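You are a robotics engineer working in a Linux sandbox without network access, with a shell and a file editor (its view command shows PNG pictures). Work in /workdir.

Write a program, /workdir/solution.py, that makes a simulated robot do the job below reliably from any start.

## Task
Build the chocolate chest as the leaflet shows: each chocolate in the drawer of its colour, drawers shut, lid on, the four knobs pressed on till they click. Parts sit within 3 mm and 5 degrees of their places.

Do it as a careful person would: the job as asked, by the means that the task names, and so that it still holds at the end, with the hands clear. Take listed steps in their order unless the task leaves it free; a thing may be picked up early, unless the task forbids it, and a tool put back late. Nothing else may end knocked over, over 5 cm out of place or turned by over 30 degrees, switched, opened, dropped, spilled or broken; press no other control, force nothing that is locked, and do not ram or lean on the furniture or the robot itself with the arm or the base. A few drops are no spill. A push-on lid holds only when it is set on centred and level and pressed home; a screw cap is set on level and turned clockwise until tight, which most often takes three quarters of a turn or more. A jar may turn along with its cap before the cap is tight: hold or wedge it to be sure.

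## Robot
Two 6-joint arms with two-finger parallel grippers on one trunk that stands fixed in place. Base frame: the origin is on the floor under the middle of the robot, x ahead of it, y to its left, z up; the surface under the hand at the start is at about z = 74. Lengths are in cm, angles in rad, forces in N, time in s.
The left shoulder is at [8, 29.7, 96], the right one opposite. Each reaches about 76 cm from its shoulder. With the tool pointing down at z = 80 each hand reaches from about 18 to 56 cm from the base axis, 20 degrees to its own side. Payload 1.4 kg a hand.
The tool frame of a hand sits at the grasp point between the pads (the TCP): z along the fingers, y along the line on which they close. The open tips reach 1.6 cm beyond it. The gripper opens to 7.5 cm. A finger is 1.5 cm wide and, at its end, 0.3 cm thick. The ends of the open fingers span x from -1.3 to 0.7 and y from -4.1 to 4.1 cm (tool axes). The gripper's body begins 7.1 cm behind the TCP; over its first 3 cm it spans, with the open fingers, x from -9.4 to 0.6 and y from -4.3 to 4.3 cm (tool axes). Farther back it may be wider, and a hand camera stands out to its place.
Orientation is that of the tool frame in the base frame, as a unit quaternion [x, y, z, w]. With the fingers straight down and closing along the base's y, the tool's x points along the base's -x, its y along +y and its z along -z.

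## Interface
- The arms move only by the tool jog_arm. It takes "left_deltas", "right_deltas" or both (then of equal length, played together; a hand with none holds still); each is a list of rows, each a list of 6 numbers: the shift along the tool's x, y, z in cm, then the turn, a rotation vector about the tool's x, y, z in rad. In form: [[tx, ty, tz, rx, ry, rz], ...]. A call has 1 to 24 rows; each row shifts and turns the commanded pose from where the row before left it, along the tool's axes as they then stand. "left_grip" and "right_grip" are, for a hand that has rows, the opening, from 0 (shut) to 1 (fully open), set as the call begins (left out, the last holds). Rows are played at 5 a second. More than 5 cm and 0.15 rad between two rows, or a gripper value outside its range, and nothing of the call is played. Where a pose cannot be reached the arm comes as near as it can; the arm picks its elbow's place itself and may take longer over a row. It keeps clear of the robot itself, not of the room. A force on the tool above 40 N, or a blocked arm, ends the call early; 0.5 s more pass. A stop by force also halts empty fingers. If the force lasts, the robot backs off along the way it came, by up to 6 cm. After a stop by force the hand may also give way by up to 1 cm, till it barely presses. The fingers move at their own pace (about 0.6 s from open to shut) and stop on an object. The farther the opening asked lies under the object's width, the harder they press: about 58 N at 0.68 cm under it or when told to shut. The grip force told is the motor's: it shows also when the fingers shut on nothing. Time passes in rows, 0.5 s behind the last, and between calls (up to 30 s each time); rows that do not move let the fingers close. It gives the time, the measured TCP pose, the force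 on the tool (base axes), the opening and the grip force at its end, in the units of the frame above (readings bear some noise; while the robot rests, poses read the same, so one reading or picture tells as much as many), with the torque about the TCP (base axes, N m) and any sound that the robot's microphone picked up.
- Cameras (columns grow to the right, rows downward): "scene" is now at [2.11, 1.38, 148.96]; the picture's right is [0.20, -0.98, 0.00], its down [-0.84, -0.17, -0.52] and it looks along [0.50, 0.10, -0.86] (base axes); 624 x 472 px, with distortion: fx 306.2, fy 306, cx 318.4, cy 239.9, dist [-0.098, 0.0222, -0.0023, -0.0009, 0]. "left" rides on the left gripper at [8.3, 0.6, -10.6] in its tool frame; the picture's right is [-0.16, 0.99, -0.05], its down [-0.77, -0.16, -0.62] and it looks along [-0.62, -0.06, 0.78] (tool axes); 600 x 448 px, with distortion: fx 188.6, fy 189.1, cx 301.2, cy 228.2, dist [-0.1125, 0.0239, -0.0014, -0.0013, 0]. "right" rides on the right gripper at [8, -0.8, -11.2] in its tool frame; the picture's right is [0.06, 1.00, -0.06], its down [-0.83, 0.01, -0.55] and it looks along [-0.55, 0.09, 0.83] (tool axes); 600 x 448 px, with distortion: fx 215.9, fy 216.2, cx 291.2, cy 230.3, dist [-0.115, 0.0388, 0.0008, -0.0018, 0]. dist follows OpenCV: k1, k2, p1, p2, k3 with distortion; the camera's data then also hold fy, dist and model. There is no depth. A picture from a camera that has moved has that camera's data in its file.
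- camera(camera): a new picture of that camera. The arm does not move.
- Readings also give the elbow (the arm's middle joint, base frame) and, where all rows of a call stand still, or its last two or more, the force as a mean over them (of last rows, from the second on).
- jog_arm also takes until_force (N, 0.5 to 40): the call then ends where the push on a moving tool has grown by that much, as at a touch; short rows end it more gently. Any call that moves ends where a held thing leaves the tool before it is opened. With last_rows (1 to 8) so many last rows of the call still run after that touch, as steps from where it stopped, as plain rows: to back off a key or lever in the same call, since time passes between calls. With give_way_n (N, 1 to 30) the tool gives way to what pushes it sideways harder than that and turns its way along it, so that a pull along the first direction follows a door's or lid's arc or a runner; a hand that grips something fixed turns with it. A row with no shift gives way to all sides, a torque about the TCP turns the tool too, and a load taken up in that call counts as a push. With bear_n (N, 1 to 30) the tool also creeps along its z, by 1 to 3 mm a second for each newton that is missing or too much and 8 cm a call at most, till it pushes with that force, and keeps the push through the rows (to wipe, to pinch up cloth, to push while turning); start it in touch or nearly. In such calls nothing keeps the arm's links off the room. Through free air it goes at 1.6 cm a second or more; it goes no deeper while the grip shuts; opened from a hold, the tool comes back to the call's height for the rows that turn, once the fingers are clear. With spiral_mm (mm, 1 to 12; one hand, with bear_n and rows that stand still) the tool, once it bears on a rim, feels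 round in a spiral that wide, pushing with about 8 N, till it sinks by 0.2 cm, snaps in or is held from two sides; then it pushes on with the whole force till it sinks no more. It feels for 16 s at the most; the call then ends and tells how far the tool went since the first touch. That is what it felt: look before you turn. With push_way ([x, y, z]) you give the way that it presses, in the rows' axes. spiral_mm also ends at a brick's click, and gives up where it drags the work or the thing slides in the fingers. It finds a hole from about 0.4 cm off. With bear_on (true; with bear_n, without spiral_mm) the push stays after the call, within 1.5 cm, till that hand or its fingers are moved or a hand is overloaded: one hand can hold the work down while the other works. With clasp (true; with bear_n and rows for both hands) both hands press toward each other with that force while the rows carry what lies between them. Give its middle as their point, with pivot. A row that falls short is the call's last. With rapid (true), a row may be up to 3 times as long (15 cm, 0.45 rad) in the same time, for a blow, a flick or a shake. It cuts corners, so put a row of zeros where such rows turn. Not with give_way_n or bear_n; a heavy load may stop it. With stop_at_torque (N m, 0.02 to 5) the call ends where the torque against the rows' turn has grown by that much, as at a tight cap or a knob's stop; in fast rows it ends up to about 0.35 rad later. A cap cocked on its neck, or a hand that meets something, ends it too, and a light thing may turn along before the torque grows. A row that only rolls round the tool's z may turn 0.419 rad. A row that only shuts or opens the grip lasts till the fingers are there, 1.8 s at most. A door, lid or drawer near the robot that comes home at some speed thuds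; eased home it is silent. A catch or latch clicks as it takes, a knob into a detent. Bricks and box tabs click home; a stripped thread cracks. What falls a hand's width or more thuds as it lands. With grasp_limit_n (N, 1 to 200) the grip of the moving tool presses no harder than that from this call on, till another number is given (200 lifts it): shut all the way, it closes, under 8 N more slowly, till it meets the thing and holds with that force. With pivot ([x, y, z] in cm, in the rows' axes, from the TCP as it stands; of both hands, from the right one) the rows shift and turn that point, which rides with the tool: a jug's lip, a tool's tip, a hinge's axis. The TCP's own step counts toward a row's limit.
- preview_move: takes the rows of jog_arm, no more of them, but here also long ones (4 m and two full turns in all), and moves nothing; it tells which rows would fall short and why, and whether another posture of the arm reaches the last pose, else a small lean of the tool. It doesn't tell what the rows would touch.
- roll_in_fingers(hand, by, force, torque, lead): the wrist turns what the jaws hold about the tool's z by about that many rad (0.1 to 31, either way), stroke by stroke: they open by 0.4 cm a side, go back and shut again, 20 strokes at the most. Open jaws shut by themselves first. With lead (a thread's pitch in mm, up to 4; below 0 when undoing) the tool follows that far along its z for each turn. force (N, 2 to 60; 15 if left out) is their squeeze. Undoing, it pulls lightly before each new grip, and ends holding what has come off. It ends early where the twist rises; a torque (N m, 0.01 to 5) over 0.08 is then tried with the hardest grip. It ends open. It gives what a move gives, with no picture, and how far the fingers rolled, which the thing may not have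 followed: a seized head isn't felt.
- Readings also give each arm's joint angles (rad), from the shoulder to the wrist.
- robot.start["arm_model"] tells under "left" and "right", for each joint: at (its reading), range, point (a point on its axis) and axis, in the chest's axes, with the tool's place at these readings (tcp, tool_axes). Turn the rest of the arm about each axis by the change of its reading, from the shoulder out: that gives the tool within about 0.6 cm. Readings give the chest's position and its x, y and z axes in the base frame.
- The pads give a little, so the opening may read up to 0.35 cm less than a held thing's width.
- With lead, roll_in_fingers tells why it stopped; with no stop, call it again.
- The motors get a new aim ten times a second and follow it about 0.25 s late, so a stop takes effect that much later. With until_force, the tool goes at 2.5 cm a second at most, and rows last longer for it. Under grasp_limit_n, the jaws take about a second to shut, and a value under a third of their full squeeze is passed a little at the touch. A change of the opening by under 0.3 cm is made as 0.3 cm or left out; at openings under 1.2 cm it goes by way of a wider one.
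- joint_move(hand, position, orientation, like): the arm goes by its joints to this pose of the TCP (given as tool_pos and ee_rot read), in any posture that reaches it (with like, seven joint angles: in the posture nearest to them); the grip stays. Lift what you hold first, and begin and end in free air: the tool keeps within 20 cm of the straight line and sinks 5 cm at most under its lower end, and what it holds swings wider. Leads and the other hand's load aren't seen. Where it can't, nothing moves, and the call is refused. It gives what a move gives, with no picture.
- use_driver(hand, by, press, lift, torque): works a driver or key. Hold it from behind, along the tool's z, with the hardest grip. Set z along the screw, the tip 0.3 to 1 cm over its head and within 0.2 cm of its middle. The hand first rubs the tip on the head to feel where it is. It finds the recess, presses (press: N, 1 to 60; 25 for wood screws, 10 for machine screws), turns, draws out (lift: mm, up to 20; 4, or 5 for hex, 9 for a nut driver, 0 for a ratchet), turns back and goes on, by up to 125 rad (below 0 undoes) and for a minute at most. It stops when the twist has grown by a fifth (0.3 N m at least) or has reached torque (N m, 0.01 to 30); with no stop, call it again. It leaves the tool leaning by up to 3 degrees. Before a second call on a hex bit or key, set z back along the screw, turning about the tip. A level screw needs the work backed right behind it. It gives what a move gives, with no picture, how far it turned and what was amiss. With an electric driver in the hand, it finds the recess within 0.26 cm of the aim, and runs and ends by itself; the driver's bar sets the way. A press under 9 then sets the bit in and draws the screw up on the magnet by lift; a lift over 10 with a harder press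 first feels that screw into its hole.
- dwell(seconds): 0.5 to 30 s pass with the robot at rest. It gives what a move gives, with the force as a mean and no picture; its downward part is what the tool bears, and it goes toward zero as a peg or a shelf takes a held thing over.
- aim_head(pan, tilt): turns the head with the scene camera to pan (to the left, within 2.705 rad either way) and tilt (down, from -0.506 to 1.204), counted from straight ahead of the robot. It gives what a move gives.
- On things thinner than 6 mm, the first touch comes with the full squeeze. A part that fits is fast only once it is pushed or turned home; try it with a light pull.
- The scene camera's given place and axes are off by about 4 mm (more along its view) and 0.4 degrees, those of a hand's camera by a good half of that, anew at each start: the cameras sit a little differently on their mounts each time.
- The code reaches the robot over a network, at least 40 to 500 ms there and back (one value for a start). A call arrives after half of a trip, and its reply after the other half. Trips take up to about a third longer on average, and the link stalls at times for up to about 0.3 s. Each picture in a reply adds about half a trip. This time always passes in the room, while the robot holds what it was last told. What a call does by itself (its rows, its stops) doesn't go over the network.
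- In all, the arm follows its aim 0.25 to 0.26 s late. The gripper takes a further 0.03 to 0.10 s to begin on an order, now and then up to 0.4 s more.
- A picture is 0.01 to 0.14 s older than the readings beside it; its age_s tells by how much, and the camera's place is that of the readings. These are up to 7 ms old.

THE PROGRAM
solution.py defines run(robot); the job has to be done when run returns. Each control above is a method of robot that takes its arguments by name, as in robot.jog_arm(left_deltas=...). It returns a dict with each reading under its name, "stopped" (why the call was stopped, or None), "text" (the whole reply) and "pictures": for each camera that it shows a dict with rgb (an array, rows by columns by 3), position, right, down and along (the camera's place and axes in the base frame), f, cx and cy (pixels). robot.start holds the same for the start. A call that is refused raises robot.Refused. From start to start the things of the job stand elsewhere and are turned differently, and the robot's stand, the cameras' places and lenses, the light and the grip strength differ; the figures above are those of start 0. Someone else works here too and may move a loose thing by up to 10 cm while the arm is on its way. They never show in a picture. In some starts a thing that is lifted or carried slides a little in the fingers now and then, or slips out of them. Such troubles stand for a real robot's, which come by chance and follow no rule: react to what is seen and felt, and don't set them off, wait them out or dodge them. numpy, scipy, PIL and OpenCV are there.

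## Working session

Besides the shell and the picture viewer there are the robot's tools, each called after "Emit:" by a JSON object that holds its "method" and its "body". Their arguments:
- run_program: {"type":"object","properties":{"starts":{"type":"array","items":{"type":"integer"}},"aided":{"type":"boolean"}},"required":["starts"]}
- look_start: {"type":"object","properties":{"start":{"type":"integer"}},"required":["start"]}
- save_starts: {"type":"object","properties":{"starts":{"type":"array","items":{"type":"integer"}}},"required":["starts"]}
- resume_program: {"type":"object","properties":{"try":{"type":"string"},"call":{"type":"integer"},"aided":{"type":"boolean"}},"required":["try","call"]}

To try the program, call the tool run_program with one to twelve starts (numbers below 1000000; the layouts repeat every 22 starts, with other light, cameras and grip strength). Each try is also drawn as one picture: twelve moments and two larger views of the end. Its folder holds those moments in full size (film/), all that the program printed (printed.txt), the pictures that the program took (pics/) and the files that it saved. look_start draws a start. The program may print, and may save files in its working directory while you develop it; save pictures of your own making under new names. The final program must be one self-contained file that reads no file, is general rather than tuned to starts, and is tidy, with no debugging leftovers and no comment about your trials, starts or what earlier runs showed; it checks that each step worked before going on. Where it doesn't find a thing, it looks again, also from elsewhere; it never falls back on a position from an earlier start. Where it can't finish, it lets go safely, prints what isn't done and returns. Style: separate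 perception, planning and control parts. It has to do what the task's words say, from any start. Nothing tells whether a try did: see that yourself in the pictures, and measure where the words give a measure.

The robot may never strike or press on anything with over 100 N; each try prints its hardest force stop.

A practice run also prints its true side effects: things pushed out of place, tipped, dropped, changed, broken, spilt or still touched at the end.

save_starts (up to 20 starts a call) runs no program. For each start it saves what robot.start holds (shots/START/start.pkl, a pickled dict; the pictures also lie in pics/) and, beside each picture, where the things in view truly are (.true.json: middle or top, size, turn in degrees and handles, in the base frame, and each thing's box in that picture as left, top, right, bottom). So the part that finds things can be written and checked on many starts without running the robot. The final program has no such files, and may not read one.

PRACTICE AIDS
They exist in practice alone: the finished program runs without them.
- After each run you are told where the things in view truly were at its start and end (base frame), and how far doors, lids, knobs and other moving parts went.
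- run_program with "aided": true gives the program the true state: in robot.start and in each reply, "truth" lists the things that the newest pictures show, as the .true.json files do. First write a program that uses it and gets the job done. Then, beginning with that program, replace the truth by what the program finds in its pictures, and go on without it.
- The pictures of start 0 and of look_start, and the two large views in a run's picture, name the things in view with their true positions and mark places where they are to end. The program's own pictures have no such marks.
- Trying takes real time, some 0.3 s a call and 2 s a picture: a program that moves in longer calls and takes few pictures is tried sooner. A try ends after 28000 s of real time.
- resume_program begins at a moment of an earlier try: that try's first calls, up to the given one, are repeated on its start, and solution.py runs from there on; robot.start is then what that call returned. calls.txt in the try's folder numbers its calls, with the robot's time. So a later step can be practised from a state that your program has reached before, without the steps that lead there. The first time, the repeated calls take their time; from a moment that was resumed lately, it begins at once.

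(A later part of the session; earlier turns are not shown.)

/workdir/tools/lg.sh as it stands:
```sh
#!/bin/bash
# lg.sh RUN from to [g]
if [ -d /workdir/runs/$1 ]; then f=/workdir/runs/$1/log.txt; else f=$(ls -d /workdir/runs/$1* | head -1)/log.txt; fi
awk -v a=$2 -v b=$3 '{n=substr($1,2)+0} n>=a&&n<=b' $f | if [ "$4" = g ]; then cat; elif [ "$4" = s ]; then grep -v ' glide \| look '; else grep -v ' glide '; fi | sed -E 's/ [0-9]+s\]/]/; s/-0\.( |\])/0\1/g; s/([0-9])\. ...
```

Emit:
{"method": "run_program", "body": {"starts": [1088,1097,1098,1101,1102,1103,1104,1105,1106,1107,1108,1119], "aided": true}}

```text
start 1088: the program ran to its end; ended at 1501 s after 1033 calls; force stops 0; side effects: none; picture: runs/107_start1088/film.png
truly, at the start (base frame, cm): chest carcass middle [57.0, 9.8, 78.2], turned 129.0 degrees; gold divider middle [52.1, 54.7, 75.9], turned 5.0 degrees; white shelf insert middle [42.2, 55.9, 75.5], turned 37.0 degrees; gold bow lid middle [51.9, -12.9, 75.2], turned -80.0 degrees; blue paper drawer middle [57.8, 35.1, 75.2], turned 62.0 degrees; blue foil chocolate middle [31.6, -3.9, 74.7], turned -35.0 degrees; green paper drawer middle [37.8, 41.3, 75.2], turned 115.0 degrees; green foil chocolate middle [70.2, -1.1, 74.7], turned -95.0 degrees; purple paper drawer middle [62.8, 26.6, 75.2], turned -92.0 degrees; purple foil chocolate middle [45.4, 6.5, 74.7], turned 160.0 degrees; red paper drawer middle [49.5, 25.0, 75.2], turned -90.0 degrees; red foil chocolate middle [60.0, -8.8, 74.7], turned 101.0 degrees; gold drawer knob middle [32.1, -7.8, 74.5], turned 1.0 degrees; gold drawer knob middle [34.8, 28.6, 74.5], turned -85.0 degrees; gold drawer knob middle [33.2, 23.1, 74.5], turned 38.0 degrees;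 gold drawer knob middle [60.3, -25.1, 74.5], turned -59.0 degrees
truly, at the end (base frame, cm): chest carcass middle [44.2, 2.4, 78.2], turned -125.0 degrees; gold divider middle [44.4, 2.3, 76.2], turned -125.0 degrees; white shelf insert middle [44.4, 2.3, 79.9], turned -126.0 degrees; gold bow lid middle [44.2, 2.3, 83.7], turned -125.0 degrees; blue paper drawer middle [45.9, 5.2, 76.1], turned -126.0 degrees; blue foil chocolate middle [46.1, 5.0, 75.9], turned -103.0 degrees; green paper drawer middle [42.1, -0.1, 76.1], turned -125.0 degrees; green foil chocolate middle [42.3, -0.2, 75.9], turned -69.0 degrees; purple paper drawer middle [45.9, 5.3, 80.0], turned -125.0 degrees; red paper drawer middle [42.2, -0.1, 80.0], turned -126.0 degrees; gold drawer knob middle [42.5, 7.7, 80.0], turned 56.0 degrees; gold drawer knob middle [38.7, 2.3, 76.1], turned -125.0 degrees; gold drawer knob middle [42.5, 7.6, 76.1], turned -126.0 degrees; gold drawer knob middle [38.7, 2.4, 80.0], turned -126.0 degrees
DONE
cpu 102 calls 1033

start 1097: the program ran to its end; ended at 1744 s after 1174 calls; force stops 0; side effects: none; picture: runs/107_start1097/film.png
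truly, at the start (base frame, cm): chest carcass middle [50.0, 13.1, 79.3], turned -41.0 degrees; gold divider middle [55.4, 47.4, 77.1], turned 8.0 degrees; white shelf insert middle [36.2, 50.1, 76.6], turned 56.0 degrees; gold bow lid middle [49.6, -31.3, 76.3], turned -148.0 degrees; red paper drawer middle [48.9, 40.1, 76.4], turned 94.0 degrees; red foil chocolate middle [46.2, -5.2, 75.9], turned -160.0 degrees; green paper drawer middle [49.0, 31.4, 76.4], turned -58.0 degrees; green foil chocolate middle [52.8, 0.1, 75.9], turned -1.0 degrees; blue paper drawer middle [60.4, 35.7, 76.4], turned 114.0 degrees; blue foil chocolate middle [55.7, -6.5, 75.9], turned -86.0 degrees; purple paper drawer middle [68.5, 15.4, 76.4], turned -99.0 degrees; purple foil chocolate middle [66.8, -5.6, 75.9], turned 14.0 degrees; gold drawer knob middle [35.1, 8.4, 75.7], turned 148.0 degrees; gold drawer knob middle [38.9, 15.0, 75.7], turned -27.0 degrees; gold drawer knob middle [36.9, -4.1, 75.7], turned -82.0 degrees; gold drawer knob middle [69.1, 7.8, 75.7], turned 14.0 degrees
truly, at the end (base frame, cm): chest carcass middle [43.0, 5.1, 79.3], turned -124.0 degrees; gold divider middle [43.2, 5.0, 77.3], turned -124.0 degrees; white shelf insert middle [43.2, 5.0, 81.0], turned 56.0 degrees; gold bow lid middle [43.2, 5.1, 84.6], turned -124.0 degrees; red paper drawer middle [44.7, 7.9, 77.2], turned -124.0 degrees; red foil chocolate middle [45.1, 7.6, 77.0], turned 131.0 degrees; green paper drawer middle [41.1, 2.7, 77.2], turned -124.0 degrees; green foil chocolate middle [41.4, 2.4, 77.0], turned 75.0 degrees; blue paper drawer middle [44.7, 7.9, 81.0], turned -124.0 degrees; purple paper drawer middle [41.1, 2.6, 81.0], turned -124.0 degrees; gold drawer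 knob middle [41.3, 10.2, 77.2], turned 56.0 degrees; gold drawer knob middle [37.8, 5.0, 77.2], turned -124.0 degrees; gold drawer knob middle [41.3, 10.2, 81.0], turned 56.0 degrees; gold drawer knob middle [37.7, 4.9, 81.0], turned -124.0 degrees
Setback: the divider has slipped out.
Setback: there is no way to grasp the divider.
Setback: the shelf has slipped out.
DONE
cpu 199 calls 1174

start 1098: the program ran to its end; ended at 1838 s after 1025 calls; force stops 0; side effects: none; picture: runs/107_start1098/film.png
truly, at the start (base frame, cm): chest carcass middle [32.6, 10.3, 77.8], turned -94.0 degrees; gold divider middle [59.8, 48.4, 75.8], turned -9.0 degrees; white shelf insert middle [28.1, -23.5, 75.4], turned 13.0 degrees; gold bow lid middle [37.3, 56.4, 75.1], turned 166.0 degrees; green paper drawer middle [45.5, 44.0, 75.2], turned 95.0 degrees; green foil chocolate middle [40.7, 3.1, 74.7], turned 118.0 degrees; red paper drawer middle [42.3, 31.3, 75.2], turned -98.0 degrees; red foil chocolate middle [57.9, 6.0, 74.7], turned 8.0 degrees; blue paper drawer middle [66.5, 34.9, 75.2], turned 98.0 degrees; blue foil chocolate middle [63.2, 15.8, 74.7], turned -144.0 degrees; purple paper drawer middle [48.0, 20.0, 75.2], turned -122.0 degrees; purple foil chocolate middle [37.5, -6.4, 74.7], turned 113.0 degrees; gold drawer knob middle [53.1, 3.5, 74.5], turned 85.0 degrees; gold drawer knob middle [62.0, 6.9, 74.5], turned -134.0 degrees; gold drawer knob middle [51.9, -20.8, 74.5], turned -48.0 degrees; gold drawer knob middle [44.8, -9.9, 74.5], turned 168.0 degrees
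truly, at the end (base frame, cm): chest carcass middle [41.7, -2.2, 77.8], turned -131.0 degrees; gold divider middle [41.8, -2.3, 76.0], turned -131.0 degrees; white shelf insert middle [41.9, -2.3, 79.4], turned 49.0 degrees; gold bow lid middle [41.8, -2.2, 82.7], turned 49.0 degrees; green paper drawer middle [43.5, 0.1, 75.9], turned -131.0 degrees; green foil chocolate middle [43.8, -0.1, 75.7], turned -3.0 degrees; red paper drawer middle [39.7, -4.2, 75.9], turned -131.0 degrees; red foil chocolate middle [39.8, -4.3, 75.7], turned 79.0 degrees; blue paper drawer middle [43.5, 0.2, 79.4], turned -131.0 degrees; purple paper drawer middle [39.8, -4.1, 79.4], turned -131.0 degrees; gold drawer knob middle [36.9, -1.7, 75.9], turned -131.0 degrees; gold drawer knob middle [40.7, 2.6, 79.4], turned -131.0 degrees; gold drawer knob middle [40.7, 2.6, 75.9], turned -131.0 degrees; gold drawer knob middle [37.0, -1.7, 79.4], turned 49.0 degrees
DONE
cpu 106 calls 1025

start 1101: the program ran to its end; ended at 1914 s after 1084 calls; force stops 0; side effects: none; picture: runs/107_start1101/film.png
truly, at the start (base frame, cm): chest carcass middle [51.9, 7.7, 78.0], turned -99.0 degrees; gold divider middle [56.3, 41.4, 75.8], turned 0.0 degrees; white shelf insert middle [46.3, 45.7, 75.3], turned -102.0 degrees; gold bow lid middle [41.7, -34.3, 75.0], turned -91.0 degrees; red paper drawer middle [56.3, 30.4, 75.1], turned -107.0 degrees; green paper drawer middle [40.0, 16.8, 75.1], turned 77.0 degrees; green foil chocolate middle [52.2, -10.9, 74.5], turned -101.0 degrees; blue paper drawer middle [63.1, 20.0, 75.1], turned 89.0 degrees; blue foil chocolate middle [65.4, -0.5, 74.5], turned -19.0 degrees; purple paper drawer middle [45.6, 28.5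, 75.1], turned -121.0 degrees; purple foil chocolate middle [30.1, -11.8, 74.5], turned 102.0 degrees; gold drawer knob middle [36.7, -6.8, 74.3], turned 35.0 degrees; gold drawer knob middle [50.5, -4.8, 74.3], turned -171.0 degrees; gold drawer knob middle [60.7, -1.8, 74.3], turned 68.0 degrees; gold drawer knob middle [43.6, -6.6, 74.3], turned 152.0 degrees
truly, at the end (base frame, cm): chest carcass middle [44.3, 2.2, 78.0], turned -125.0 degrees; gold divider middle [44.5, 2.1, 76.0], turned -125.0 degrees; white shelf insert middle [44.5, 2.0, 79.8], turned -125.0 degrees; gold bow lid middle [44.4, 2.2, 83.5], turned -125.0 degrees; red paper drawer middle [46.0, 5.1, 75.9], turned -125.0 degrees; red foil chocolate middle [46.2, 4.9, 75.7], turned 117.0 degrees; green paper drawer middle [42.2, -0.5, 75.9], turned -125.0 degrees; green foil chocolate middle [42.5, -0.6, 75.7], turned -74.0 degrees; blue paper drawer middle [46.0, 5.0, 79.9], turned -125.0 degrees; purple paper drawer middle [42.3, -0.3, 79.9], turned -125.0 degrees; gold drawer knob middle [38.8, 2.1, 79.9], turned -125.0 degrees; gold drawer knob middle [42.6, 7.5, 75.9], turned -125.0 degrees; gold drawer knob middle [42.5, 7.4, 79.9], turned 55.0 degrees; gold drawer knob middle [38.8, 1.9, 75.9], turned 51.0 degrees
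Setback: the blue drawer has slipped out.
DONE
cpu 119 calls 1084

start 1102: the program ran to its end; ended at 1572 s after 1095 calls; force stops 0; side effects: none; picture: runs/107_start1102/film.png
truly, at the start (base frame, cm): chest carcass middle [49.2, 29.1, 77.5], turned -82.0 degrees; gold divider middle [45.5, 62.0, 75.5], turned 13.0 degrees; white shelf insert middle [20.0, 56.0, 75.1], turned 124.0 degrees; gold bow lid middle [40.7, 4.4, 74.8], turned -176.0 degrees; blue paper drawer middle [60.0, 43.4, 74.8], turned -105.0 degrees; blue foil chocolate middle [61.0, 27.8, 74.3], turned -60.0 degrees; green paper drawer middle [40.9, 38.6, 74.8], turned 116.0 degrees; green foil chocolate middle [53.7, -16.6, 74.3], turned 156.0 degrees; purple paper drawer middle [54.7, 51.8, 74.8], turned -101.0 degrees; purple foil chocolate middle [55.0, -1.6, 74.3], turned 27.0 degrees; red paper drawer middle [34.4, 46.2, 74.8], turned 58.0 degrees; red foil chocolate middle [57.3, 13.8, 74.3], turned 149.0 degrees; gold drawer knob middle [40.0, 31.7, 74.1], turned -40.0 degrees; gold drawer knob middle [62.0, -0.7, 74.1], turned 135.0 degrees; gold drawer knob middle [58.3, 33.5, 74.1], turned 172.0 degrees; gold drawer knob middle [54.3, -11.4, 74.1], turned 109.0 degrees
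truly, at the end (base frame, cm): chest carcass middle [41.8, -2.1, 77.5], turned -132.0 degrees; gold divider middle [42.0, -2.3, 75.7], turned -132.0 degrees; white shelf insert middle [42.0, -2.2, 79.1], turned 47.0 degrees; gold bow lid middle [42.0, -2.2, 82.5], turned -132.0 degrees; blue paper drawer middle [43.6, 0.1, 75.6], turned -132.0 degrees; blue foil chocolate middle [43.7, 0.0, 75.4], turned -178.0 degrees; green paper drawer middle [39.7, -4.2, 75.6], turned -132.0 degrees; green foil chocolate middle [40.0, -4.5, 75.4], turned -167.0 degrees; purple paper drawer middle [43.7, 0.2, 79.2], turned -133.0 degrees; red paper drawer middle [39.8, -4.1, 79.2], turned -132.0 degrees; gold drawer knob middle [36.9, -1.6, 75.6], turned -132.0 degrees; gold drawer knob middle [36.9, -1.5, 79.2], turned -132.0 degrees; gold drawer knob middle [40.9, 2.8, 79.2], turned 47.0 degrees; gold drawer knob middle [40.8, 2.7, 75.6], turned 48.0 degrees
DONE
cpu 111 calls 1095

start 1103: the program ran to its end; ended at 1646 s after 932 calls; force stops 0; side effects: none; picture: runs/107_start1103/film.png
truly, at the start (base frame, cm): chest carcass middle [50.8, 16.4, 79.0], turned 40.0 degrees; gold divider middle [49.7, 61.0, 77.0], turned 8.0 degrees; white shelf insert middle [29.3, 27.0, 76.6], turned -50.0 degrees; gold bow lid middle [53.6, -7.1, 76.3], turned -115.0 degrees; red paper drawer middle [49.4, 52.4, 76.4], turned -38.0 degrees; red foil chocolate middle [59.1, 5.9, 75.9], turned -25.0 degrees; purple paper drawer middle [40.0, 31.7, 76.4], turned -89.0 degrees; purple foil chocolate middle [61.5, 25.9, 75.9], turned 95.0 degrees; green paper drawer middle [39.1, 44.9, 76.4], turned -108.0 degrees; green foil chocolate middle [46.0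, 26.9, 75.9], turned 113.0 degrees; blue paper drawer middle [61.4, 34.2, 76.4], turned -98.0 degrees; blue foil chocolate middle [32.9, -3.8, 75.9], turned -66.0 degrees; gold drawer knob middle [43.3, 3.3, 75.7], turned -47.0 degrees; gold drawer knob middle [39.8, 16.1, 75.7], turned 122.0 degrees; gold drawer knob middle [61.9, 39.9, 75.7], turned -26.0 degrees; gold drawer knob middle [50.0, 34.3, 75.7], turned -1.0 degrees
truly, at the end (base frame, cm): chest carcass middle [41.5, -2.5, 79.0], turned -132.0 degrees; gold divider middle [41.7, -2.7, 77.2], turned -132.0 degrees; white shelf insert middle [41.7, -2.7, 80.6], turned -132.0 degrees; gold bow lid middle [41.7, -2.6, 83.9], turned -132.0 degrees; red paper drawer middle [43.4, -0.2, 77.1], turned -132.0 degrees; red foil chocolate middle [43.5, -0.3, 76.9], turned -133.0 degrees; purple paper drawer middle [39.4, -4.6, 77.1], turned -132.0 degrees; purple foil chocolate middle [39.7, -4.9, 76.9], turned 92.0 degrees; green paper drawer middle [43.3, -0.3, 80.6], turned -132.0 degrees; blue paper drawer middle [39.4, -4.6, 80.6], turned -132.0 degrees; gold drawer knob middle [36.6, -2.1, 77.1], turned -132.0 degrees; gold drawer knob middle [36.6, -2.1, 80.6], turned 48.0 degrees; gold drawer knob middle [40.5, 2.2, 80.6], turned -132.0 degrees; gold drawer knob middle [40.6, 2.3, 77.1], turned 48.0 degrees
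DONE
cpu 99 calls 932

start 1104: the program ran to its end; ended at 1456 s after 1031 calls; force stops 0; side effects: none; picture: runs/107_start1104/film.png
truly, at the start (base frame, cm): chest carcass middle [52.6, 11.1, 79.3], turned -16.0 degrees; gold divider middle [64.8, 43.4, 77.1], turned -14.0 degrees; white shelf insert middle [32.1, 10.7, 76.6], turned -120.0 degrees; gold bow lid middle [52.7, 46.5, 76.3], turned 7.0 degrees; red paper drawer middle [52.1, 34.4, 76.3], turned -104.0 degrees; red foil chocolate middle [61.2, -14.9, 75.8], turned -151.0 degrees; purple paper drawer middle [65.9, 19.2, 76.3], turned -78.0 degrees; purple foil chocolate middle [56.0, -6.8, 75.8], turned -24.0 degrees; green paper drawer middle [66.7, 33.2, 76.3], turned -101.0 degrees; green foil chocolate middle [43.8, -13.5, 75.8], turned -85.0 degrees; blue paper drawer middle [51.3, 24.6, 76.3], turned -83.0 degrees; blue foil chocolate middle [50.5, -0.6, 75.8], turned -17.0 degrees; gold drawer knob middle [45.1, -24.2, 75.6], turned -68.0 degrees; gold drawer knob middle [33.7, -4.4, 75.6], turned -57.0 degrees; gold drawer knob middle [46.0, -3.6, 75.6], turned 4.0 degrees; gold drawer knob middle [42.6, 33.2, 75.6], turned 140.0 degrees
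truly, at the end (base frame, cm): chest carcass middle [42.1, -0.2, 79.3], turned -129.0 degrees; gold divider middle [42.3, -0.3, 77.3], turned -129.0 degrees; white shelf insert middle [42.3, -0.3, 81.1], turned -129.0 degrees; gold bow lid middle [42.4, -0.3, 84.9], turned -128.0 degrees; red paper drawer middle [44.1, 2.5, 77.2], turned -129.0 degrees; red foil chocolate middle [44.3, 2.4, 77.0], turned 132.0 degrees; purple paper drawer middle [39.9, -2.7, 77.2], turned -129.0 degrees; purple foil chocolate middle [40.2, -2.9, 77.0], turned 114.0 degrees; green paper drawer middle [44.0, 2.4, 81.2], turned -129.0 degrees; blue paper drawer middle [39.9, -2.7, 81.2], turned -129.0 degrees; gold drawer knob middle [40.7, 5.2, 77.2], turned -129.0 degrees; gold drawer knob middle [36.6, 0.0, 77.2], turned -129.0 degrees; gold drawer knob middle [36.6, 0.0, 81.2], turned 51.0 degrees; gold drawer knob middle [40.7, 5.1, 81.2], turned -129.0 degrees; large white cake slice middle [25.7, -60.7, 77.8], turned -91.0 degrees
DONE
cpu 106 calls 1031

start 1105: the program ran to its end; ended at 1397 s after 1020 calls; force stops 0; side effects: none; picture: runs/107_start1105/film.png
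truly, at the start (base frame, cm): chest carcass middle [36.3, 15.3, 78.7], turned -139.0 degrees; gold divider middle [58.5, 48.0, 76.8], turned -5.0 degrees; white shelf insert middle [36.1, 38.1, 76.3], turned 89.0 degrees; gold bow lid middle [33.4, -16.5, 76.1], turned 21.0 degrees; green paper drawer middle [54.3, 24.8, 76.1], turned -102.0 degrees; green foil chocolate middle [55.8, -24.5, 75.6], turned -173.0 degrees; blue paper drawer middle [57.9, 32.9, 76.1], turned 94.0 degrees; blue foil chocolate middle [51.3, 3.4, 75.6], turned 130.0 degrees; purple paper drawer middle [44.8, 28.4, 76.1], turned -95.0 degrees; purple foil chocolate middle [58.6, 17.7, 75.6], turned -78.0 degrees; red paper drawer middle [46.5, 37.0, 76.1], turned 112.0 degrees; red foil chocolate middle [54.8, -14.6, 75.6], turned -143.0 degrees; gold drawer knob middle [55.7, 3.5, 75.5], turned 41.0 degrees; gold drawer knob middle [44.6, -5.3, 75.5], turned 93.0 degrees; gold drawer knob middle [38.2, -8.1, 75.5], turned -60.0 degrees; gold drawer knob middle [25.3, 0.6, 75.5], turned 146.0 degrees
truly, at the end (base frame, cm): chest carcass middle [41.9, 2.9, 78.7], turned -125.0 degrees; gold divider middle [42.1, 2.8, 77.0], turned -125.0 degrees; white shelf insert middle [42.1, 2.7, 80.3], turned 55.0 degrees; gold bow lid middle [42.0, 2.9, 83.6], turned 55.0 degrees; green paper drawer middle [43.5, 5.4, 76.9], turned -125.0 degrees; green foil chocolate middle [43.6, 5.3, 76.7], turned 162.0 degrees; blue paper drawer middle [40.2, 0.7, 76.9], turned -125.0 degrees; blue foil chocolate middle [40.3, 0.6, 76.7], turned -162.0 degrees; purple paper drawer middle [43.5, 5.4, 80.3], turned -125.0 degrees; red paper drawer middle [40.2, 0.7, 80.3], turned -125.0 degrees; gold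 drawer knob middle [40.4, 7.5, 80.3], turned -125.0 degrees; gold drawer knob middle [37.1, 2.8, 76.9], turned 55.0 degrees; gold drawer knob middle [37.1, 2.8, 80.3], turned 55.0 degrees; gold drawer knob middle [40.4, 7.5, 76.9], turned 55.0 degrees
DONE
cpu 107 calls 1020

start 1106: the program ran to its end; ended at 1596 s after 1005 calls; force stops 0; side effects: none; picture: runs/107_start1106/film.png
truly, at the start (base frame, cm): chest carcass middle [53.9, -4.5, 79.4], turned -174.0 degrees; gold divider middle [58.7, 32.5, 77.1], turned -7.0 degrees; white shelf insert middle [29.0, 39.0, 76.7], turned -124.0 degrees; gold bow lid middle [49.2, -38.9, 76.4], turned 112.0 degrees; red paper drawer middle [40.5, 14.5, 76.4], turned -109.0 degrees; red foil chocolate middle [30.4, -28.1, 75.9], turned -35.0 degrees; purple paper drawer middle [55.1, 11.0, 76.4], turned -116.0 degrees; purple foil chocolate middle [35.2, -3.4, 75.9], turned -59.0 degrees; green paper drawer middle [70.8, 16.5, 76.4], turned -116.0 degrees; green foil chocolate middle [28.6, -15.6, 75.9], turned -41.0 degrees; blue paper drawer middle [42.9, 24.1, 76.4], turned -58.0 degrees; blue foil chocolate middle [38.8, -7.9, 75.9], turned 104.0 degrees; gold drawer knob middle [53.0, -19.0, 75.7], turned -54.0 degrees; gold drawer knob middle [45.4, -20.4, 75.7], turned 120.0 degrees; gold drawer knob middle [47.9, 10.2, 75.7], turned 159.0 degrees; gold drawer knob middle [42.0, 0.9, 75.7], turned -68.0 degrees
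truly, at the end (base frame, cm): chest carcass middle [41.4, -2.3, 79.4], turned -132.0 degrees; gold divider middle [41.6, -2.5, 77.3], turned -132.0 degrees; white shelf insert middle [41.6, -2.5, 81.1], turned -131.0 degrees; gold bow lid middle [41.7, -2.4, 84.8], turned 48.0 degrees; red paper drawer middle [43.5, 0.3, 77.2], turned -132.0 degrees; red foil chocolate middle [43.6, 0.2, 77.0], turned -126.0 degrees; purple paper drawer middle [39.2, -4.6, 77.2], turned -132.0 degrees; purple foil chocolate middle [39.4, -4.8, 77.0], turned 21.0 degrees; green paper drawer middle [43.5, 0.2, 81.2], turned -132.0 degrees; blue paper drawer middle [39.1, -4.7, 81.2], turned -132.0 degrees; gold drawer knob middle [40.4, 3.0, 81.1], turned -132.0 degrees; gold drawer knob middle [36.0, -1.9, 81.1], turned 48.0 degrees; gold drawer knob middle [40.4, 3.0, 77.2], turned 48.0 degrees; gold drawer knob middle [36.1, -1.8, 77.2], turned -132.0 degrees
DONE
cpu 107 calls 1005

start 1107: the program ran to its end; ended at 1541 s after 959 calls; force stops 0; side effects: none; picture: runs/107_start1107/film.png
truly, at the start (base frame, cm): chest carcass middle [52.0, 2.1, 77.9], turned -84.0 degrees; gold divider middle [55.8, 44.7, 75.8], turned 6.0 degrees; white shelf insert middle [39.9, 48.0, 75.3], turned -94.0 degrees; gold bow lid middle [52.5, -20.0, 75.0], turned 136.0 degrees; green paper drawer middle [46.7, 20.3, 75.1], turned -91.0 degrees; green foil chocolate middle [64.5, -17.7, 74.5], turned 70.0 degrees; purple paper drawer middle [50.3, 31.9, 75.1], turned -61.0 degrees; purple foil chocolate middle [67.0, 25.5, 74.5], turned -118.0 degrees; red paper drawer middle [37.2, 26.2, 75.1], turned -71.0 degrees; red foil chocolate middle [55.3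, 27.6, 74.5], turned -19.0 degrees; blue paper drawer middle [57.6, 19.6, 75.1], turned -61.0 degrees; blue foil chocolate middle [72.0, -5.8, 74.5], turned -136.0 degrees; gold drawer knob middle [42.7, 0.0, 74.3], turned -146.0 degrees; gold drawer knob middle [63.2, 6.2, 74.3], turned 38.0 degrees; gold drawer knob middle [60.4, 10.6, 74.3], turned -90.0 degrees; gold drawer knob middle [45.9, 11.7, 74.3], turned -17.0 degrees
truly, at the end (base frame, cm): chest carcass middle [42.2, -2.6, 77.9], turned -131.0 degrees; gold divider middle [42.4, -2.8, 76.0], turned -132.0 degrees; white shelf insert middle [42.3, -2.8, 79.6], turned -132.0 degrees; gold bow lid middle [42.3, -2.6, 83.2], turned 49.0 degrees; green paper drawer middle [44.1, -0.2, 75.9], turned -131.0 degrees; green foil chocolate middle [44.2, -0.3, 75.7], turned -10.0 degrees; purple paper drawer middle [39.9, -4.9, 75.9], turned -131.0 degrees; purple foil chocolate middle [40.1, -5.2, 75.7], turned -147.0 degrees; red paper drawer middle [44.2, -0.1, 79.7], turned -131.0 degrees; blue paper drawer middle [39.9, -4.9, 79.7], turned -132.0 degrees; gold drawer knob middle [41.0, 2.5, 75.9], turned -131.0 degrees; gold drawer knob middle [41.1, 2.6, 79.7], turned 49.0 degrees; gold drawer knob middle [36.8, -2.2, 75.9], turned 49.0 degrees; gold drawer knob middle [36.9, -2.2, 79.7], turned -132.0 degrees
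Setback: there is no way to grasp the blue chocolate.
Setback: there is no way to grasp the blue chocolate.
Setback: there is no way to grasp the blue chocolate.
DONE
cpu 108 calls 959

start 1108: the program ran to its end; ended at 1908 s after 1161 calls; force stops 0; side effects: none; picture: runs/107_start1108/film.png
truly, at the start (base frame, cm): chest carcass middle [51.1, -15.2, 78.8], turned -117.0 degrees; gold divider middle [55.1, 36.9, 76.8], turned -2.0 degrees; white shelf insert middle [27.1, 27.9, 76.4], turned -121.0 degrees; gold bow lid middle [40.0, -32.9, 76.1], turned -95.0 degrees; green paper drawer middle [46.3, 18.7, 76.1], turned 97.0 degrees; green foil chocolate middle [33.3, 4.8, 75.7], turned 107.0 degrees; red paper drawer middle [56.0, 25.2, 76.1], turned 71.0 degrees; red foil chocolate middle [60.2, 17.0, 75.7], turned 125.0 degrees; blue paper drawer middle [45.1, 28.3, 76.1], turned -95.0 degrees; blue foil chocolate middle [41.3, -0.2, 75.7], turned 28.0 degrees; purple paper drawer middle [47.6, 9.9, 76.1], turned -96.0 degrees; purple foil chocolate middle [56.2, -1.1, 75.7], turned 138.0 degrees; gold drawer knob middle [48.6, 1.1, 75.5], turned -130.0 degrees; gold drawer knob middle [37.6, -2.8, 75.5], turned -11.0 degrees; gold drawer knob middle [59.6, 10.2, 75.5], turned 17.0 degrees; gold drawer knob middle [51.2, -38.0, 75.5], turned -136.0 degrees
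truly, at the end (base frame, cm): chest carcass middle [39.7, -4.5, 78.8], turned -135.0 degrees; gold divider middle [39.9, -4.6, 77.0], turned -135.0 degrees; white shelf insert middle [39.9, -4.6, 80.4], turned -136.0 degrees; gold bow lid middle [39.9, -4.5, 83.7], turned -135.0 degrees; green paper drawer middle [41.8, -2.2, 76.9], turned -135.0 degrees; green foil chocolate middle [42.0, -2.3, 76.7], turned 9.0 degrees; red paper drawer middle [37.6, -6.4, 76.9], turned -135.0 degrees; blue paper drawer middle [41.7, -2.3, 80.4], turned -135.0 degrees; purple paper drawer middle [37.6, -6.4, 80.4], turned -136.0 degrees; gold drawer knob middle [34.9, -3.7, 76.9], turned -135.0 degrees; gold drawer knob middle [39.1, 0.5, 76.9], turned -135.0 degrees; gold drawer knob middle [34.9, -3.7, 80.4], turned 44.0 degrees; gold drawer knob middle [39.1, 0.4, 80.4], turned -135.0 degrees
Setback: the hand does not get to the knob.
DONE
cpu 123 calls 1161

start 1119: the program ran to its end; ended at 1907 s after 1169 calls; force stops 0; side effects: none; picture: runs/107_start1119/film.png
truly, at the start (base frame, cm): chest carcass middle [50.0, 13.1, 79.3], turned -41.0 degrees; gold divider middle [55.4, 47.4, 77.1], turned 8.0 degrees; white shelf insert middle [36.2, 50.1, 76.6], turned 56.0 degrees; gold bow lid middle [49.6, -31.3, 76.3], turned -148.0 degrees; red paper drawer middle [48.9, 40.1, 76.4], turned 94.0 degrees; red foil chocolate middle [46.2, -5.2, 75.9], turned -160.0 degrees; green paper drawer middle [49.0, 31.4, 76.4], turned -58.0 degrees; green foil chocolate middle [52.8, 0.1, 75.9], turned -1.0 degrees; blue paper drawer middle [60.4, 35.7, 76.4], turned 114.0 degrees; blue foil chocolate middle [55.7, -6.5, 75.9], turned -86.0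 degrees; purple paper drawer middle [68.5, 15.4, 76.4], turned -99.0 degrees; purple foil chocolate middle [66.8, -5.6, 75.9], turned 14.0 degrees; gold drawer knob middle [35.1, 8.4, 75.7], turned 148.0 degrees; gold drawer knob middle [38.9, 15.0, 75.7], turned -27.0 degrees; gold drawer knob middle [36.9, -4.1, 75.7], turned -82.0 degrees; gold drawer knob middle [69.1, 7.8, 75.7], turned 14.0 degrees
truly, at the end (base frame, cm): chest carcass middle [39.7, -3.6, 79.3], turned -135.0 degrees; gold divider middle [39.8, -3.7, 77.3], turned -135.0 degrees; white shelf insert middle [39.8, -3.7, 81.0], turned 45.0 degrees; gold bow lid middle [39.8, -3.6, 84.6], turned -135.0 degrees; red paper drawer middle [41.7, -1.2, 77.2], turned -135.0 degrees; red foil chocolate middle [41.8, -1.3, 77.0], turned 119.0 degrees; green paper drawer middle [37.2, -5.6, 77.2], turned -134.0 degrees; green foil chocolate middle [37.3, -5.7, 77.0], turned 92.0 degrees; blue paper drawer middle [41.7, -1.2, 81.0], turned -136.0 degrees; purple paper drawer middle [37.3, -5.6, 81.0], turned -136.0 degrees; gold drawer knob middle [34.5, -2.7, 81.0], turned 44.0 degrees; gold drawer knob middle [38.9, 1.6, 77.2], turned 45.0 degrees; gold drawer knob middle [34.3, -2.8, 77.2], turned -134.0 degrees; gold drawer knob middle [38.9, 1.7, 81.0], turned -136.0 degrees
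Setback: the knob does not go in.
DONE
cpu 120 calls 1169
```

```bash
cd /workdir && for s in 1107 1108 1119 1097; do grep 'PRINT' runs/107_start$s/log.txt | cut -c1-100; done; n=$(grep -m1 'PRINT Setback' runs/107_start1107/log.txt | cut -c2- | cut -d' ' -f1); tools/lg.sh 107_start1107 $((n-14)) $((n+70)) s | cut -c1-150 | grep -v LOOKAT | head -40; grep 'TRUE knob\|INSERTED knob' runs/107_start1101/log.txt
```

```text
[548 849s] PRINT Setback: there is no way to grasp the blue chocolate.
[562 879s] PRINT Setback: there is no way to grasp the blue chocolate.
[579 918s] PRINT Setback: there is no way to grasp the blue chocolate.
[957 1533s] PRINT DONE
[881 1440s] PRINT Setback: the hand does not get to the knob.
[1159 1900s] PRINT DONE
[962 1546s] PRINT Setback: the knob does not go in.
[1167 1899s] PRINT DONE
[135 211s] PRINT Setback: the divider has slipped out.
[166 333s] PRINT Setback: there is no way to grasp the divider.
[533 841s] PRINT Setback: the shelf has slipped out.
[1172 1738s] PRINT DONE
[543] SHUT red drawer [-0.3 1.6 0 0 0 -0.2]
[543] TRUE red drawer [-0.6 -0.2 1.3] 90
[544] CHECKPOINT 7
[548] SURVEY missing [] wall [0.1 -1 0 56.74] off []
[548] PRINT Setback: there is no way to grasp the blue choc.
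[549] SURVEY missing ['blue choc'] wall [0.1 -1 0 56.74] off []
[550] SURVEY missing ['blue choc'] wall [0.1 -1 0 56.74] off []
[554] FIND blue choc True 1.33 [71.1 -5.6 1.4] -70 up [0 1 0] 010:2.12 00-1:2.02 001:1.95 1s true (2.0, -136.0, 0)
[557] FIND blue choc True 1.86 [71.7 -5.3 0] 0 up [0 0 1] 001:2.1 010:2.08 00-1:2.0 1s true (0.6, -136.0, 0)
[562] PRINT Setback: there is no way to grasp the blue choc.
[566] SURVEY missing ['blue choc'] wall [0.1 -1 0 56.74] off []
[567] SURVEY missing ['blue choc'] wall [0.1 -1 0 56.74] off []
[571] FIND blue choc True 1.85 [71.2 -0.7 0] 0 up [0 0 1] 010:2.09 001:2.03 00-1:1.99 1s true (0.5, -159.0, 0)
[574] FIND blue choc True 1.89 [71.1 -0.7 0] 3 up [0 0 1] 010:2.08 001:2.08 00-1:1.98 1s true (0.6, -159.0, 0)
[579] PRINT Setback: there is no way to grasp the blue choc.
[583] SURVEY missing ['blue choc'] wall [0.1 -1 0 56.74] off []
[584] SURVEY missing ['blue choc'] wall [0.1 -1 0 56.74] off []
[588] FIND blue choc True 1.66 [71 5.3 1.4] -34 up [0 1 0] 010:2.16 001:1.98 00-1:1.98 1s true (1.6, -171.0, 0)
[591] FIND blue choc True 1.69 [71.3 4.1 0] 0 up [0 0 1] 001:2.07 00-1:2.03 010:2.01 1s true (0.6, -171.0, 0)
[591] PICK blue choc left round [-0.14 0.08 1.72] 52 0 at [71.3 4.1 0] 0 up [0 0 1]
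[593] FIND blue choc True 1.76 [71.3 4.1 0] 0 up [0 0 1] 001:2.09 010:2.07 00-1:1.97 1s true (0.5, -171.0, 0)
[595] FIND blue choc True 1.77 [71.3 4.1 0] 0 up [0 0 1] 001:2.17 00-1:1.98 010:1.91 1s true (0.6, -171.0, 0)
[599] gap 2.7 of 2.73 3.2
[601] SETDOWN blue choc [46 36] 30 [0 0 1]
[613] SURVEY missing ['blue choc'] wall [0.1 -1 0 56.74] off []
[616] FIND blue choc True 1.64 [46.1 35.9 0] 0 up [0 0 1] 001:2.11 00-1:2.03 010:1.83 1s true (0.7, -136.0, 0)
[862 1485s] INSERTED knob [  0.2  -0.2   0.6  -0.   -0.5 120. ]
[862 1485s] TRUE knob [ 2.  -0.2 -0.8] 90
[947 1646s] INSERTED knob [  0.   -0.5   0.6   0.1  -0.3 105. ]
[947 1646s] TRUE knob [-1.1 -0.3 -0.8] 90
[999 1745s] INSERTED knob [   0.     0.3    0.5   -0.1    0.2 -120. ]
[999 1745s] TRUE knob [-0.2 -0.5  0.5] 90
[1069 1878s] INSERTED knob [  0.1   0.4   0.3  -0.2   0.5 135. ]
[1069 1878s] TRUE knob [ 0.3 -0.6  0.5] 90
[1082 1906s] TRUE knob [ 1.4  0.7 -0.8] 90
[1082 1906s] TRUE knob [-1.1 -0.3 -0.8] 90
[1082 1906s] TRUE knob [-0.2 -0.5  0.5] 90
[1082 1906s] TRUE knob [ 0.3 -0.6  0.5] 90
```

```bash
cd /workdir && sed -n '1,186p' src/h_planning.py; sed -n '/^def plan_pick/,/^def work_zone/p' src/h_planning.py
```

```text
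# =============================================================================
# Planning 1: room for the arms
# =============================================================================

PARKED = {hand: np.array([0.65 * side, -0.75, 0.15, -0.2, 0, 0]) for hand, side in zip(HANDS, (1, -1))}
FULLY_OPEN = 7.5
JOINT_LEVERS = np.array([45, 35, 30, 20, 15, 8])


class Room:
    """What one arm has to keep clear of. `moved` gives other poses for parts, or None for gone."""

    def __init__(self, belief, hand, moved=None, with_other_arm=True):
        self.belief, self.hand = belief, hand
        poses = {part: belief.pose(part) for part in belief.located()}
        for part, T in (moved or {}).items():
            for kin in belief.family(part):
                poses[kin] = None if T is None else T @ inv(belief.pose(part)) @ belief.pose(kin)
        self.bodies = [(part.shape, T, belief.scale) for part, T in poses.items() if T is not None]
        self.bodies += [MOUNTING_BOARD] + belief.robot_bodies(other(hand)) * with_other_arm
        self.middles = np.array([apply(T, shape.middle * k) for shape, T, k in self.bodies])
        self.radii = np.array([shape.radius * k for shape, _, k in self.bodies])
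        self.bounds = np.array([[0, 0, 1, -belief.table], *belief.walls])

    def around(self, body, limit, table=True):
        shape, T, scale = body
        if table:
            planes = self.bounds @ T
            limit = min(limit, (shape.skin @ planes[:, :3].T * scale + planes[:, 3]).min())
        apart = norm(self.middles - apply(T, shape.middle * scale), axis=1) - self.radii
        for index in np.nonzero(apart < shape.radius * scale + limit)[0]:
            limit = gap_between(body, self.bodies[index], limit)
        return limit

    def clearance(self, q, gap, load=(), limit=1.5):
        """Room round the arm at motor angles q; camera and links need more than the fingers."""
        bodies = self.belief.robot_bodies(self.hand, q, gap)
        carried = [((shape, bodies[0][1] @ local, self.belief.scale), 0) for shape, local in load]
        for body, extra in [*zip(bodies[:2] + bodies[-2:], (0, 0.2, 0, 0.5)), *carried]:
            limit = self.around(body, limit + extra) - extra
            if limit < 0:
                break
        return limit

    def raised(self, q, height):
        """A posture with the tool higher up, leaning ahead if the arm is too short otherwise."""
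        T = forward(self.hand, q)
        for lean in (0, 0.15, 0.3, 0.5):
            R = rot_exp(-lean * rot_z(q[0])[:, 1]) @ T[:3, :3]
            higher = inverse(self.hand, pose(T[:3, 3] + Z * height, R), 0.02)
            if higher is not None and higher[2] > -1.1:
                return higher
        return q - np.eye(6)[1] * height / 40

    def route(self, start, goal, gaps, load=()):
        """Postures to pass through by straight moves of the joints, with the jaws at any of `gaps`."""
        def clearance(q):
            return min(self.clearance(q, gap, load) for gap in gaps)

        ends = [clearance(q) for q in (start, goal)]
        tools = [forward(self.hand, q) for q in (start, goal)]
        best, best_excess = None, -np.inf
        for level in (None, 8, 12, 16, 21, 27):
            way = [start, goal]
            if level:
                way[1:1] = [self.raised(q, max(self.belief.table + level - T[2, 3], 0))
                            for q, T in zip(way, tools)]
            excess = np.inf
            for q in waypoints(way):
                place = forward(self.hand, q)[:3, 3]
                needed = min(1.4, *(end - 0.15 + 0.12 * norm(place - T[:3, 3])
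                                    for end, T in zip(ends, tools)))
                excess = min(excess, clearance(q) - needed)
                if excess < best_excess:
                    break
            if excess >= 0:
                return way[1:]
            if excess > best_excess:
                best, best_excess = way[1:], excess
        return best


def waypoints(way):
    """Postures along a way, closer together near its corners."""
    for a, b in zip(way, way[1:]):
        for angle in np.linspace(0, math.pi, int(abs(b - a) @ JOINT_LEVERS / 1.8) + 3)[1:]:
            yield a + (b - a) * (1 - math.cos(angle)) / 2


def posture_cost(q):
    """Grows toward the joints' limits, a stretched elbow and a wrist bent far aside."""
    return (max(0, 0.3 - joint_room(q)) * 6 + max(0, -0.3 - q[2]) ** 2 * 4
            + max(0, abs(q[4]) - 0.7) * 3 + 0.1 * abs(q[5]))


def posture(belief, hand, T, margin=0.05):
    q = belief.motors_for(hand, T, margin)
    return q if q is not None and q[2] > -1.2 + margin and abs(q[4]) < 1.3 else None


# =============================================================================
# Planning 2: grasps, and ways to get a part from one grasp to another
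# =============================================================================

PAD_POINT = np.array([-0.1, PAD_MIDDLE, 0.85])
ON_THE_SIDE = [rot_x(rad(angle)) for angle in (90, 108, -108)]
WORK_DEPTH = 65


def pinches(style, points, closing, width, spare, pitches, cost=0.0, leans=(0,), short=0.0, press=None):
    """Grasps that close along `closing` on each point, pitched about that axis by some degrees.

    A lean tips the pads out of true as they close, for more reach; the part then follows them.
    The pads stay `short` of the point. Before they close they move on by `press`, into touch.
    """
    for point, side, pitch, lean in itertools.product(points, (1, -1), pitches, leans):
        heading = math.atan2(-side * closing[0], side * closing[1])
        axes = tool_axes(heading, rad(pitch), side * closing[2] * QUARTER)
        yield SimpleNamespace(style=style, point=point - axes[:, 2] * short, width=width, spare=spare,
                              axes=axes, heading=heading, pitch=pitch, press=press,
                              lean=rot_exp(np.cross(Z, closing) * rad(lean)),
                              cost=cost + 0.25 * abs(lean) + 0.03 * lean ** 2)


_, PEG_GRASP = pinches("peg", [(0, -4.45, 1.45)], X, 0.4, 2.4, (42,), press=0.35 * Y)


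@lru_cache(maxsize=None)
def upright_grasps(kind):
    slopes = (-25, 0, 15, 30, 42, 53)
    if kind == "carcass":
        sides = [(x, y, 7.9) for x in (-6.31, 6.31) for y in (-1.2, 1.0)]
        return [*pinches("wall", sides, X, 0.32, 2.5, slopes, 0.3),
                *pinches("wall", [(x, 3.66, 7.9) for x in (-3, 0, 3)], Y, 0.32, 2.5, slopes),
                *pinches("wall", [(x, 0, 8.95) for x in (-6.31, 6.31)], X, 0.32, 2.0, slopes, 2.3),
                *pinches("wall", [(x, 3.66, 8.95) for x in (-2, 2)], Y, 0.32, 2.0, slopes, 2.0)]
    if kind == "divider":
        return [*pinches("faces", [(0, y, 2.7) for y in (-2.3, -1.2, 0, 1.2, 2.3)], X, 0.28, 2.0,
                         (20, 30, 42), leans=(0, -4, 4, -8, 8, -11, 11, -14, 14))]
    if kind == "drawer":
        return [*pinches("sides", [(0, y, 1.7) for y in (-2.8, 0, 2.5)], X, 5.33, 2.0, slopes + (36,)),
                *pinches("wall", [(x, 0, 2.3) for x in (-2.56, 2.56)], X, 0.2, 2.0, slopes, 0.7),
                *pinches("wall", [(0, 3.28, 2.3)], Y, 0.2, 2.0, slopes, 0.7),
                *pinches("wall", [(0, -3.22, 3.0)], Y, 0.32, 1.6, slopes, 2.0)]
    if kind == "shelf":
        return [*pinches("middle", [(0, y, 2.4) for y in (-1.2, 0, 1.2)], X, 0.72, 2.5, slopes),
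                *pinches("wall", [(x, 0, 2.4) for x in (-5.97, 5.97)], X, 0.2, 2.0, slopes, 1.0),
                *pinches("ends", [(0, 0, 2.4)], Y, 6.42, 2.0, slopes, 1.5)]
    point, width, spare, slopes = {"lid": (2.15 * Z, 3.6, 3.4, (0, 15, 30, 42)),
                                   "chocolate": (1.6 * Z, 2.72, 1.8, (0, 10, 20, 30, 42)),
                                   "knob": (1.65 * Z, 1.7, 1.8, (-40, 0, 20, 35, 45))}[kind]
    return [grasp for closing in [rot_z(k * math.pi / 12) @ X for k in range(12)] for grasp in (
        *pinches("round", [point], closing, width, spare, slopes),
        *pinches("round", [point], closing, width, spare, (48, 52, 54.5), short=0.2))]


@lru_cache(maxsize=None)
def turning_grasps(kind):
    """Grasps from all round, for parts that have fallen over."""
    around = [quarter + pitch for quarter in range(-180, 180, 90) for pitch in (0, 20, 40, 50, 70)]
    if kind == "carcass":
        sides = [(x, y, 8.0) for x in (-6.31, 6.31) for y in (-2.2, 0.5)]
        return [*pinches("wall", sides, X, 0.32, 2.5, around, 0.5),
                *pinches("wall", [(x, 3.66, 8.2) for x in (-2, 2)], Y, 0.32, 2.5, around, 0.5)]
    if kind == "drawer":
        return [*pinches("sides", [(0, y, 1.65) for y in (-2.0, 2.0)], X, 5.33, 2.0, around, 0.5),
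                *pinches("sides", [(x, 2.0, 1.65) for x in (-2.45, 2.45)], Z, 3.29, 2.5, around, 1.0)]
    if kind == "shelf":
        return [*pinches("middle", [(0, y, 2.2) for y in (-2.0, 2.0)], X, 0.72, 2.5, around, 0.5),
                *pinches("ends", [(x, 0, 1.0) for x in (-5.9, 0, 5.9)], Y, 6.42, 2.0, around, 1.5)]
    if kind == "divider":
        return [grasp for side in (1, -1)
                for grasp in pinches("edges", [(side * 0.95, y, 1.72) for y in (-2, 0, 2)], Z, 3.44,
                                     1.6, around, 1.0, press=-0.55 * side * X)
                if grasp.axes[0, 2] * side < -0.6]
    if kind == "lid":
        return []
    points, width, length = {"chocolate": ([Z], 2.72, 2.27),
                             "knob": ([1.25 * Z, 0.95 * Z], 1.7, 1.84)}[kind]
    return [grasp for short in (0.15, 0.5) for grasp in (
        *pinches("round", points, X, width, 2.2, around, 0.3 + short, short=short),
        *pinches("ends", [Z * length / 2], Z, length, 2.2, around, 2.0 + short, short=short))]


def plan_pick(belief, part, *arguments):
    """Like plan_transfer; a round part on its head has no front, so it is tried in several turns."""
    for _ in range(6 if part.is_round and tilt_of(belief.pose(part)) > 3 else 0):
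        if leg := plan_transfer(belief, part, *arguments):
            return leg
        part.local = part.local @ pose(R=rot_z(rad(75)))
    return plan_transfer(belief, part, *arguments)


STROKE_ANGLES = [*itertools.product((-90, -45, 0, 45, 90), (0, 20, 40), (0,)),
                 *itertools.product((-20, 0, 20), (60,), (-90, 90))]


def stroke_ways(belief, room, part):
    """The shifts over the table that bring a part into the open, with the room gained."""
    T, ways = shifted(belief.pose(part), 0.3 * Z), []
    for k, length in itertools.product(range(24), (6, 9.5)):
        way = rot_z(k * math.pi / 12) @ X * length
        gaps = [room.around((part.shape, shifted(T, way * share), belief.scale), 4, table=False)
                for share in np.linspace(0, 1, 7)]
        if min(gaps) > min(gaps[0], 0.15) - 0.15:
            ways.append((way, gaps[-1] - 0.1 * length - 5 * (gaps[-1] < 0.6)))
    return ways


def plan_stroke(belief, part):
    """How shut fingertips can draw a part into the open: the hand, and its first and last pose.

    They bear on a plate that lies flat, and push any other part from behind.
    """
    T, scale, choices = belief.pose(part), belief.scale, []
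    skin, middle = apply(T, part.shape.skin * scale), apply(T, part.shape.middle * scale)
    rooms = {hand: Room(belief, hand, {part: None}, False) for hand in HANDS}
    for hand, (way, gain) in itertools.product(HANDS, stroke_ways(belief, rooms["left"], part)):
        touch = middle + (0.55 * Z if lies_flat(belief, part)
                          else unit(way) * (((skin - middle) @ unit(way)).min() - 1.2))
        for turn, pitch, roll in np.radians(STROKE_ANGLES):
            azimuth = math.atan2(*(middle - ARM_BASE[hand])[1::-1])
            R = tool_axes(azimuth + turn, pitch) @ rot_z(roll)
            tools = [pose(touch + way * k / 3 - R[:, 2] * FINGER_TIP, R) for k in range(4)]
            postures = [posture(belief, hand, tool) for tool in tools]
            if all(q is not None for q in postures):
                cost = 0.3 * norm(tools[-1][:2, 3] - (38, 10)) - gain + posture_cost(postures[0])
                choices.append((cost, hand, tools, postures))
    for _, hand, tools, postures in sorted(choices, key=lambda choice: choice[0]):
        if (all(rooms[hand].clearance(q, 0) > 0.1 for q in postures)
                and Room(belief, hand, None, False).clearance(postures[0], 0) > -0.1):
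            return hand, tools[0], tools[-1]
    return None


def plan_tipping(belief, hand, drawer, spots):
    """Postures that turn a held drawer over above one of some spots, as low as the hand allows."""
    room, load = Room(belief, hand, {drawer: None}, False), [(drawer.shape, drawer.local)]
    middle, choices = apply(drawer.local, drawer.shape.middle), []

    def lowest(spot, angles):
        pitch, side, roll = np.radians(angles)
        R = rot_y(-pitch) @ rot_x(side) @ rot_z(roll) @ TOOL_DOWN
        span = spot - ARM_BASE[hand][:2]
        aside = (R @ (middle - WRIST_IN_TOOL))[1] / norm(span)
        R = rot_z(math.atan2(span[1], span[0]) - math.asin(np.clip(aside, -1, 1))) @ R
        for height in np.arange(5, 13, 0.7):
            q = inverse(hand, pose(np.append(spot, belief.table + height) - R @ middle, R), 0.02)
            if q is not None and room.clearance(q, belief.arms[hand].gap, load) > 0.9:
                return height + 20 * (R @ drawer.local[:3, 2])[2], q
        return np.inf, None

    for spot, pitch, side in itertools.product(spots, (-20, 0, 20), (-1, 1)):
        angles = pitch, 85 * side, -(90 + pitch) * side
        costs, way = zip(*(lowest(spot, step) for step in np.linspace((40, 0, 0), angles, 9)))
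        if max(costs) < np.inf:
            choices.append((costs[-1], list(way)))
    return min(choices, key=lambda choice: choice[0], default=(0, None))[1]


def plan_view(belief, hand, target, distance, unlike=(), room_needed=3.0, along=None):
    """A posture from which the hand's camera sees a point, if wanted roughly along a line."""
    room, mount = Room(belief, hand), belief.mounts[hand]
    azimuth = math.atan2(*(target - ARM_BASE[hand])[1::-1])
    choices = []
    for turn, pitch, slant in itertools.product(range(-100, 101, 25), (-20, 0, 20, 40, 55), (8, 22)):
        R = tool_axes(azimuth + rad(turn), rad(pitch))
        sight = R @ rot_y(-rad(slant)) @ Z
        q = posture(belief, hand, pose(target - sight * distance - R @ mount[:3, 3], R), 0.1)
        if q is not None and sight[2] < -0.45:
            sameness = sum(math.exp(-norm(q[3:] - seen[3:]) ** 2 / 0.6) for seen in unlike)
            askew = 0 if along is None else 1 - abs(sight @ along)
            choices.append((posture_cost(q) + 0.2 * norm(q - belief.arms[hand].q) + 3 * sameness
                            + 5 * askew, q, sight))
    for _, q, sight in sorted(choices, key=lambda choice: choice[0]):
        if (not is_hidden(target, target - sight * distance, room.bodies)
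                and room.clearance(q, FULLY_OPEN, limit=room_needed + 0.1) > room_needed):
            return q
    return None


def work_zone(home, scale):
```

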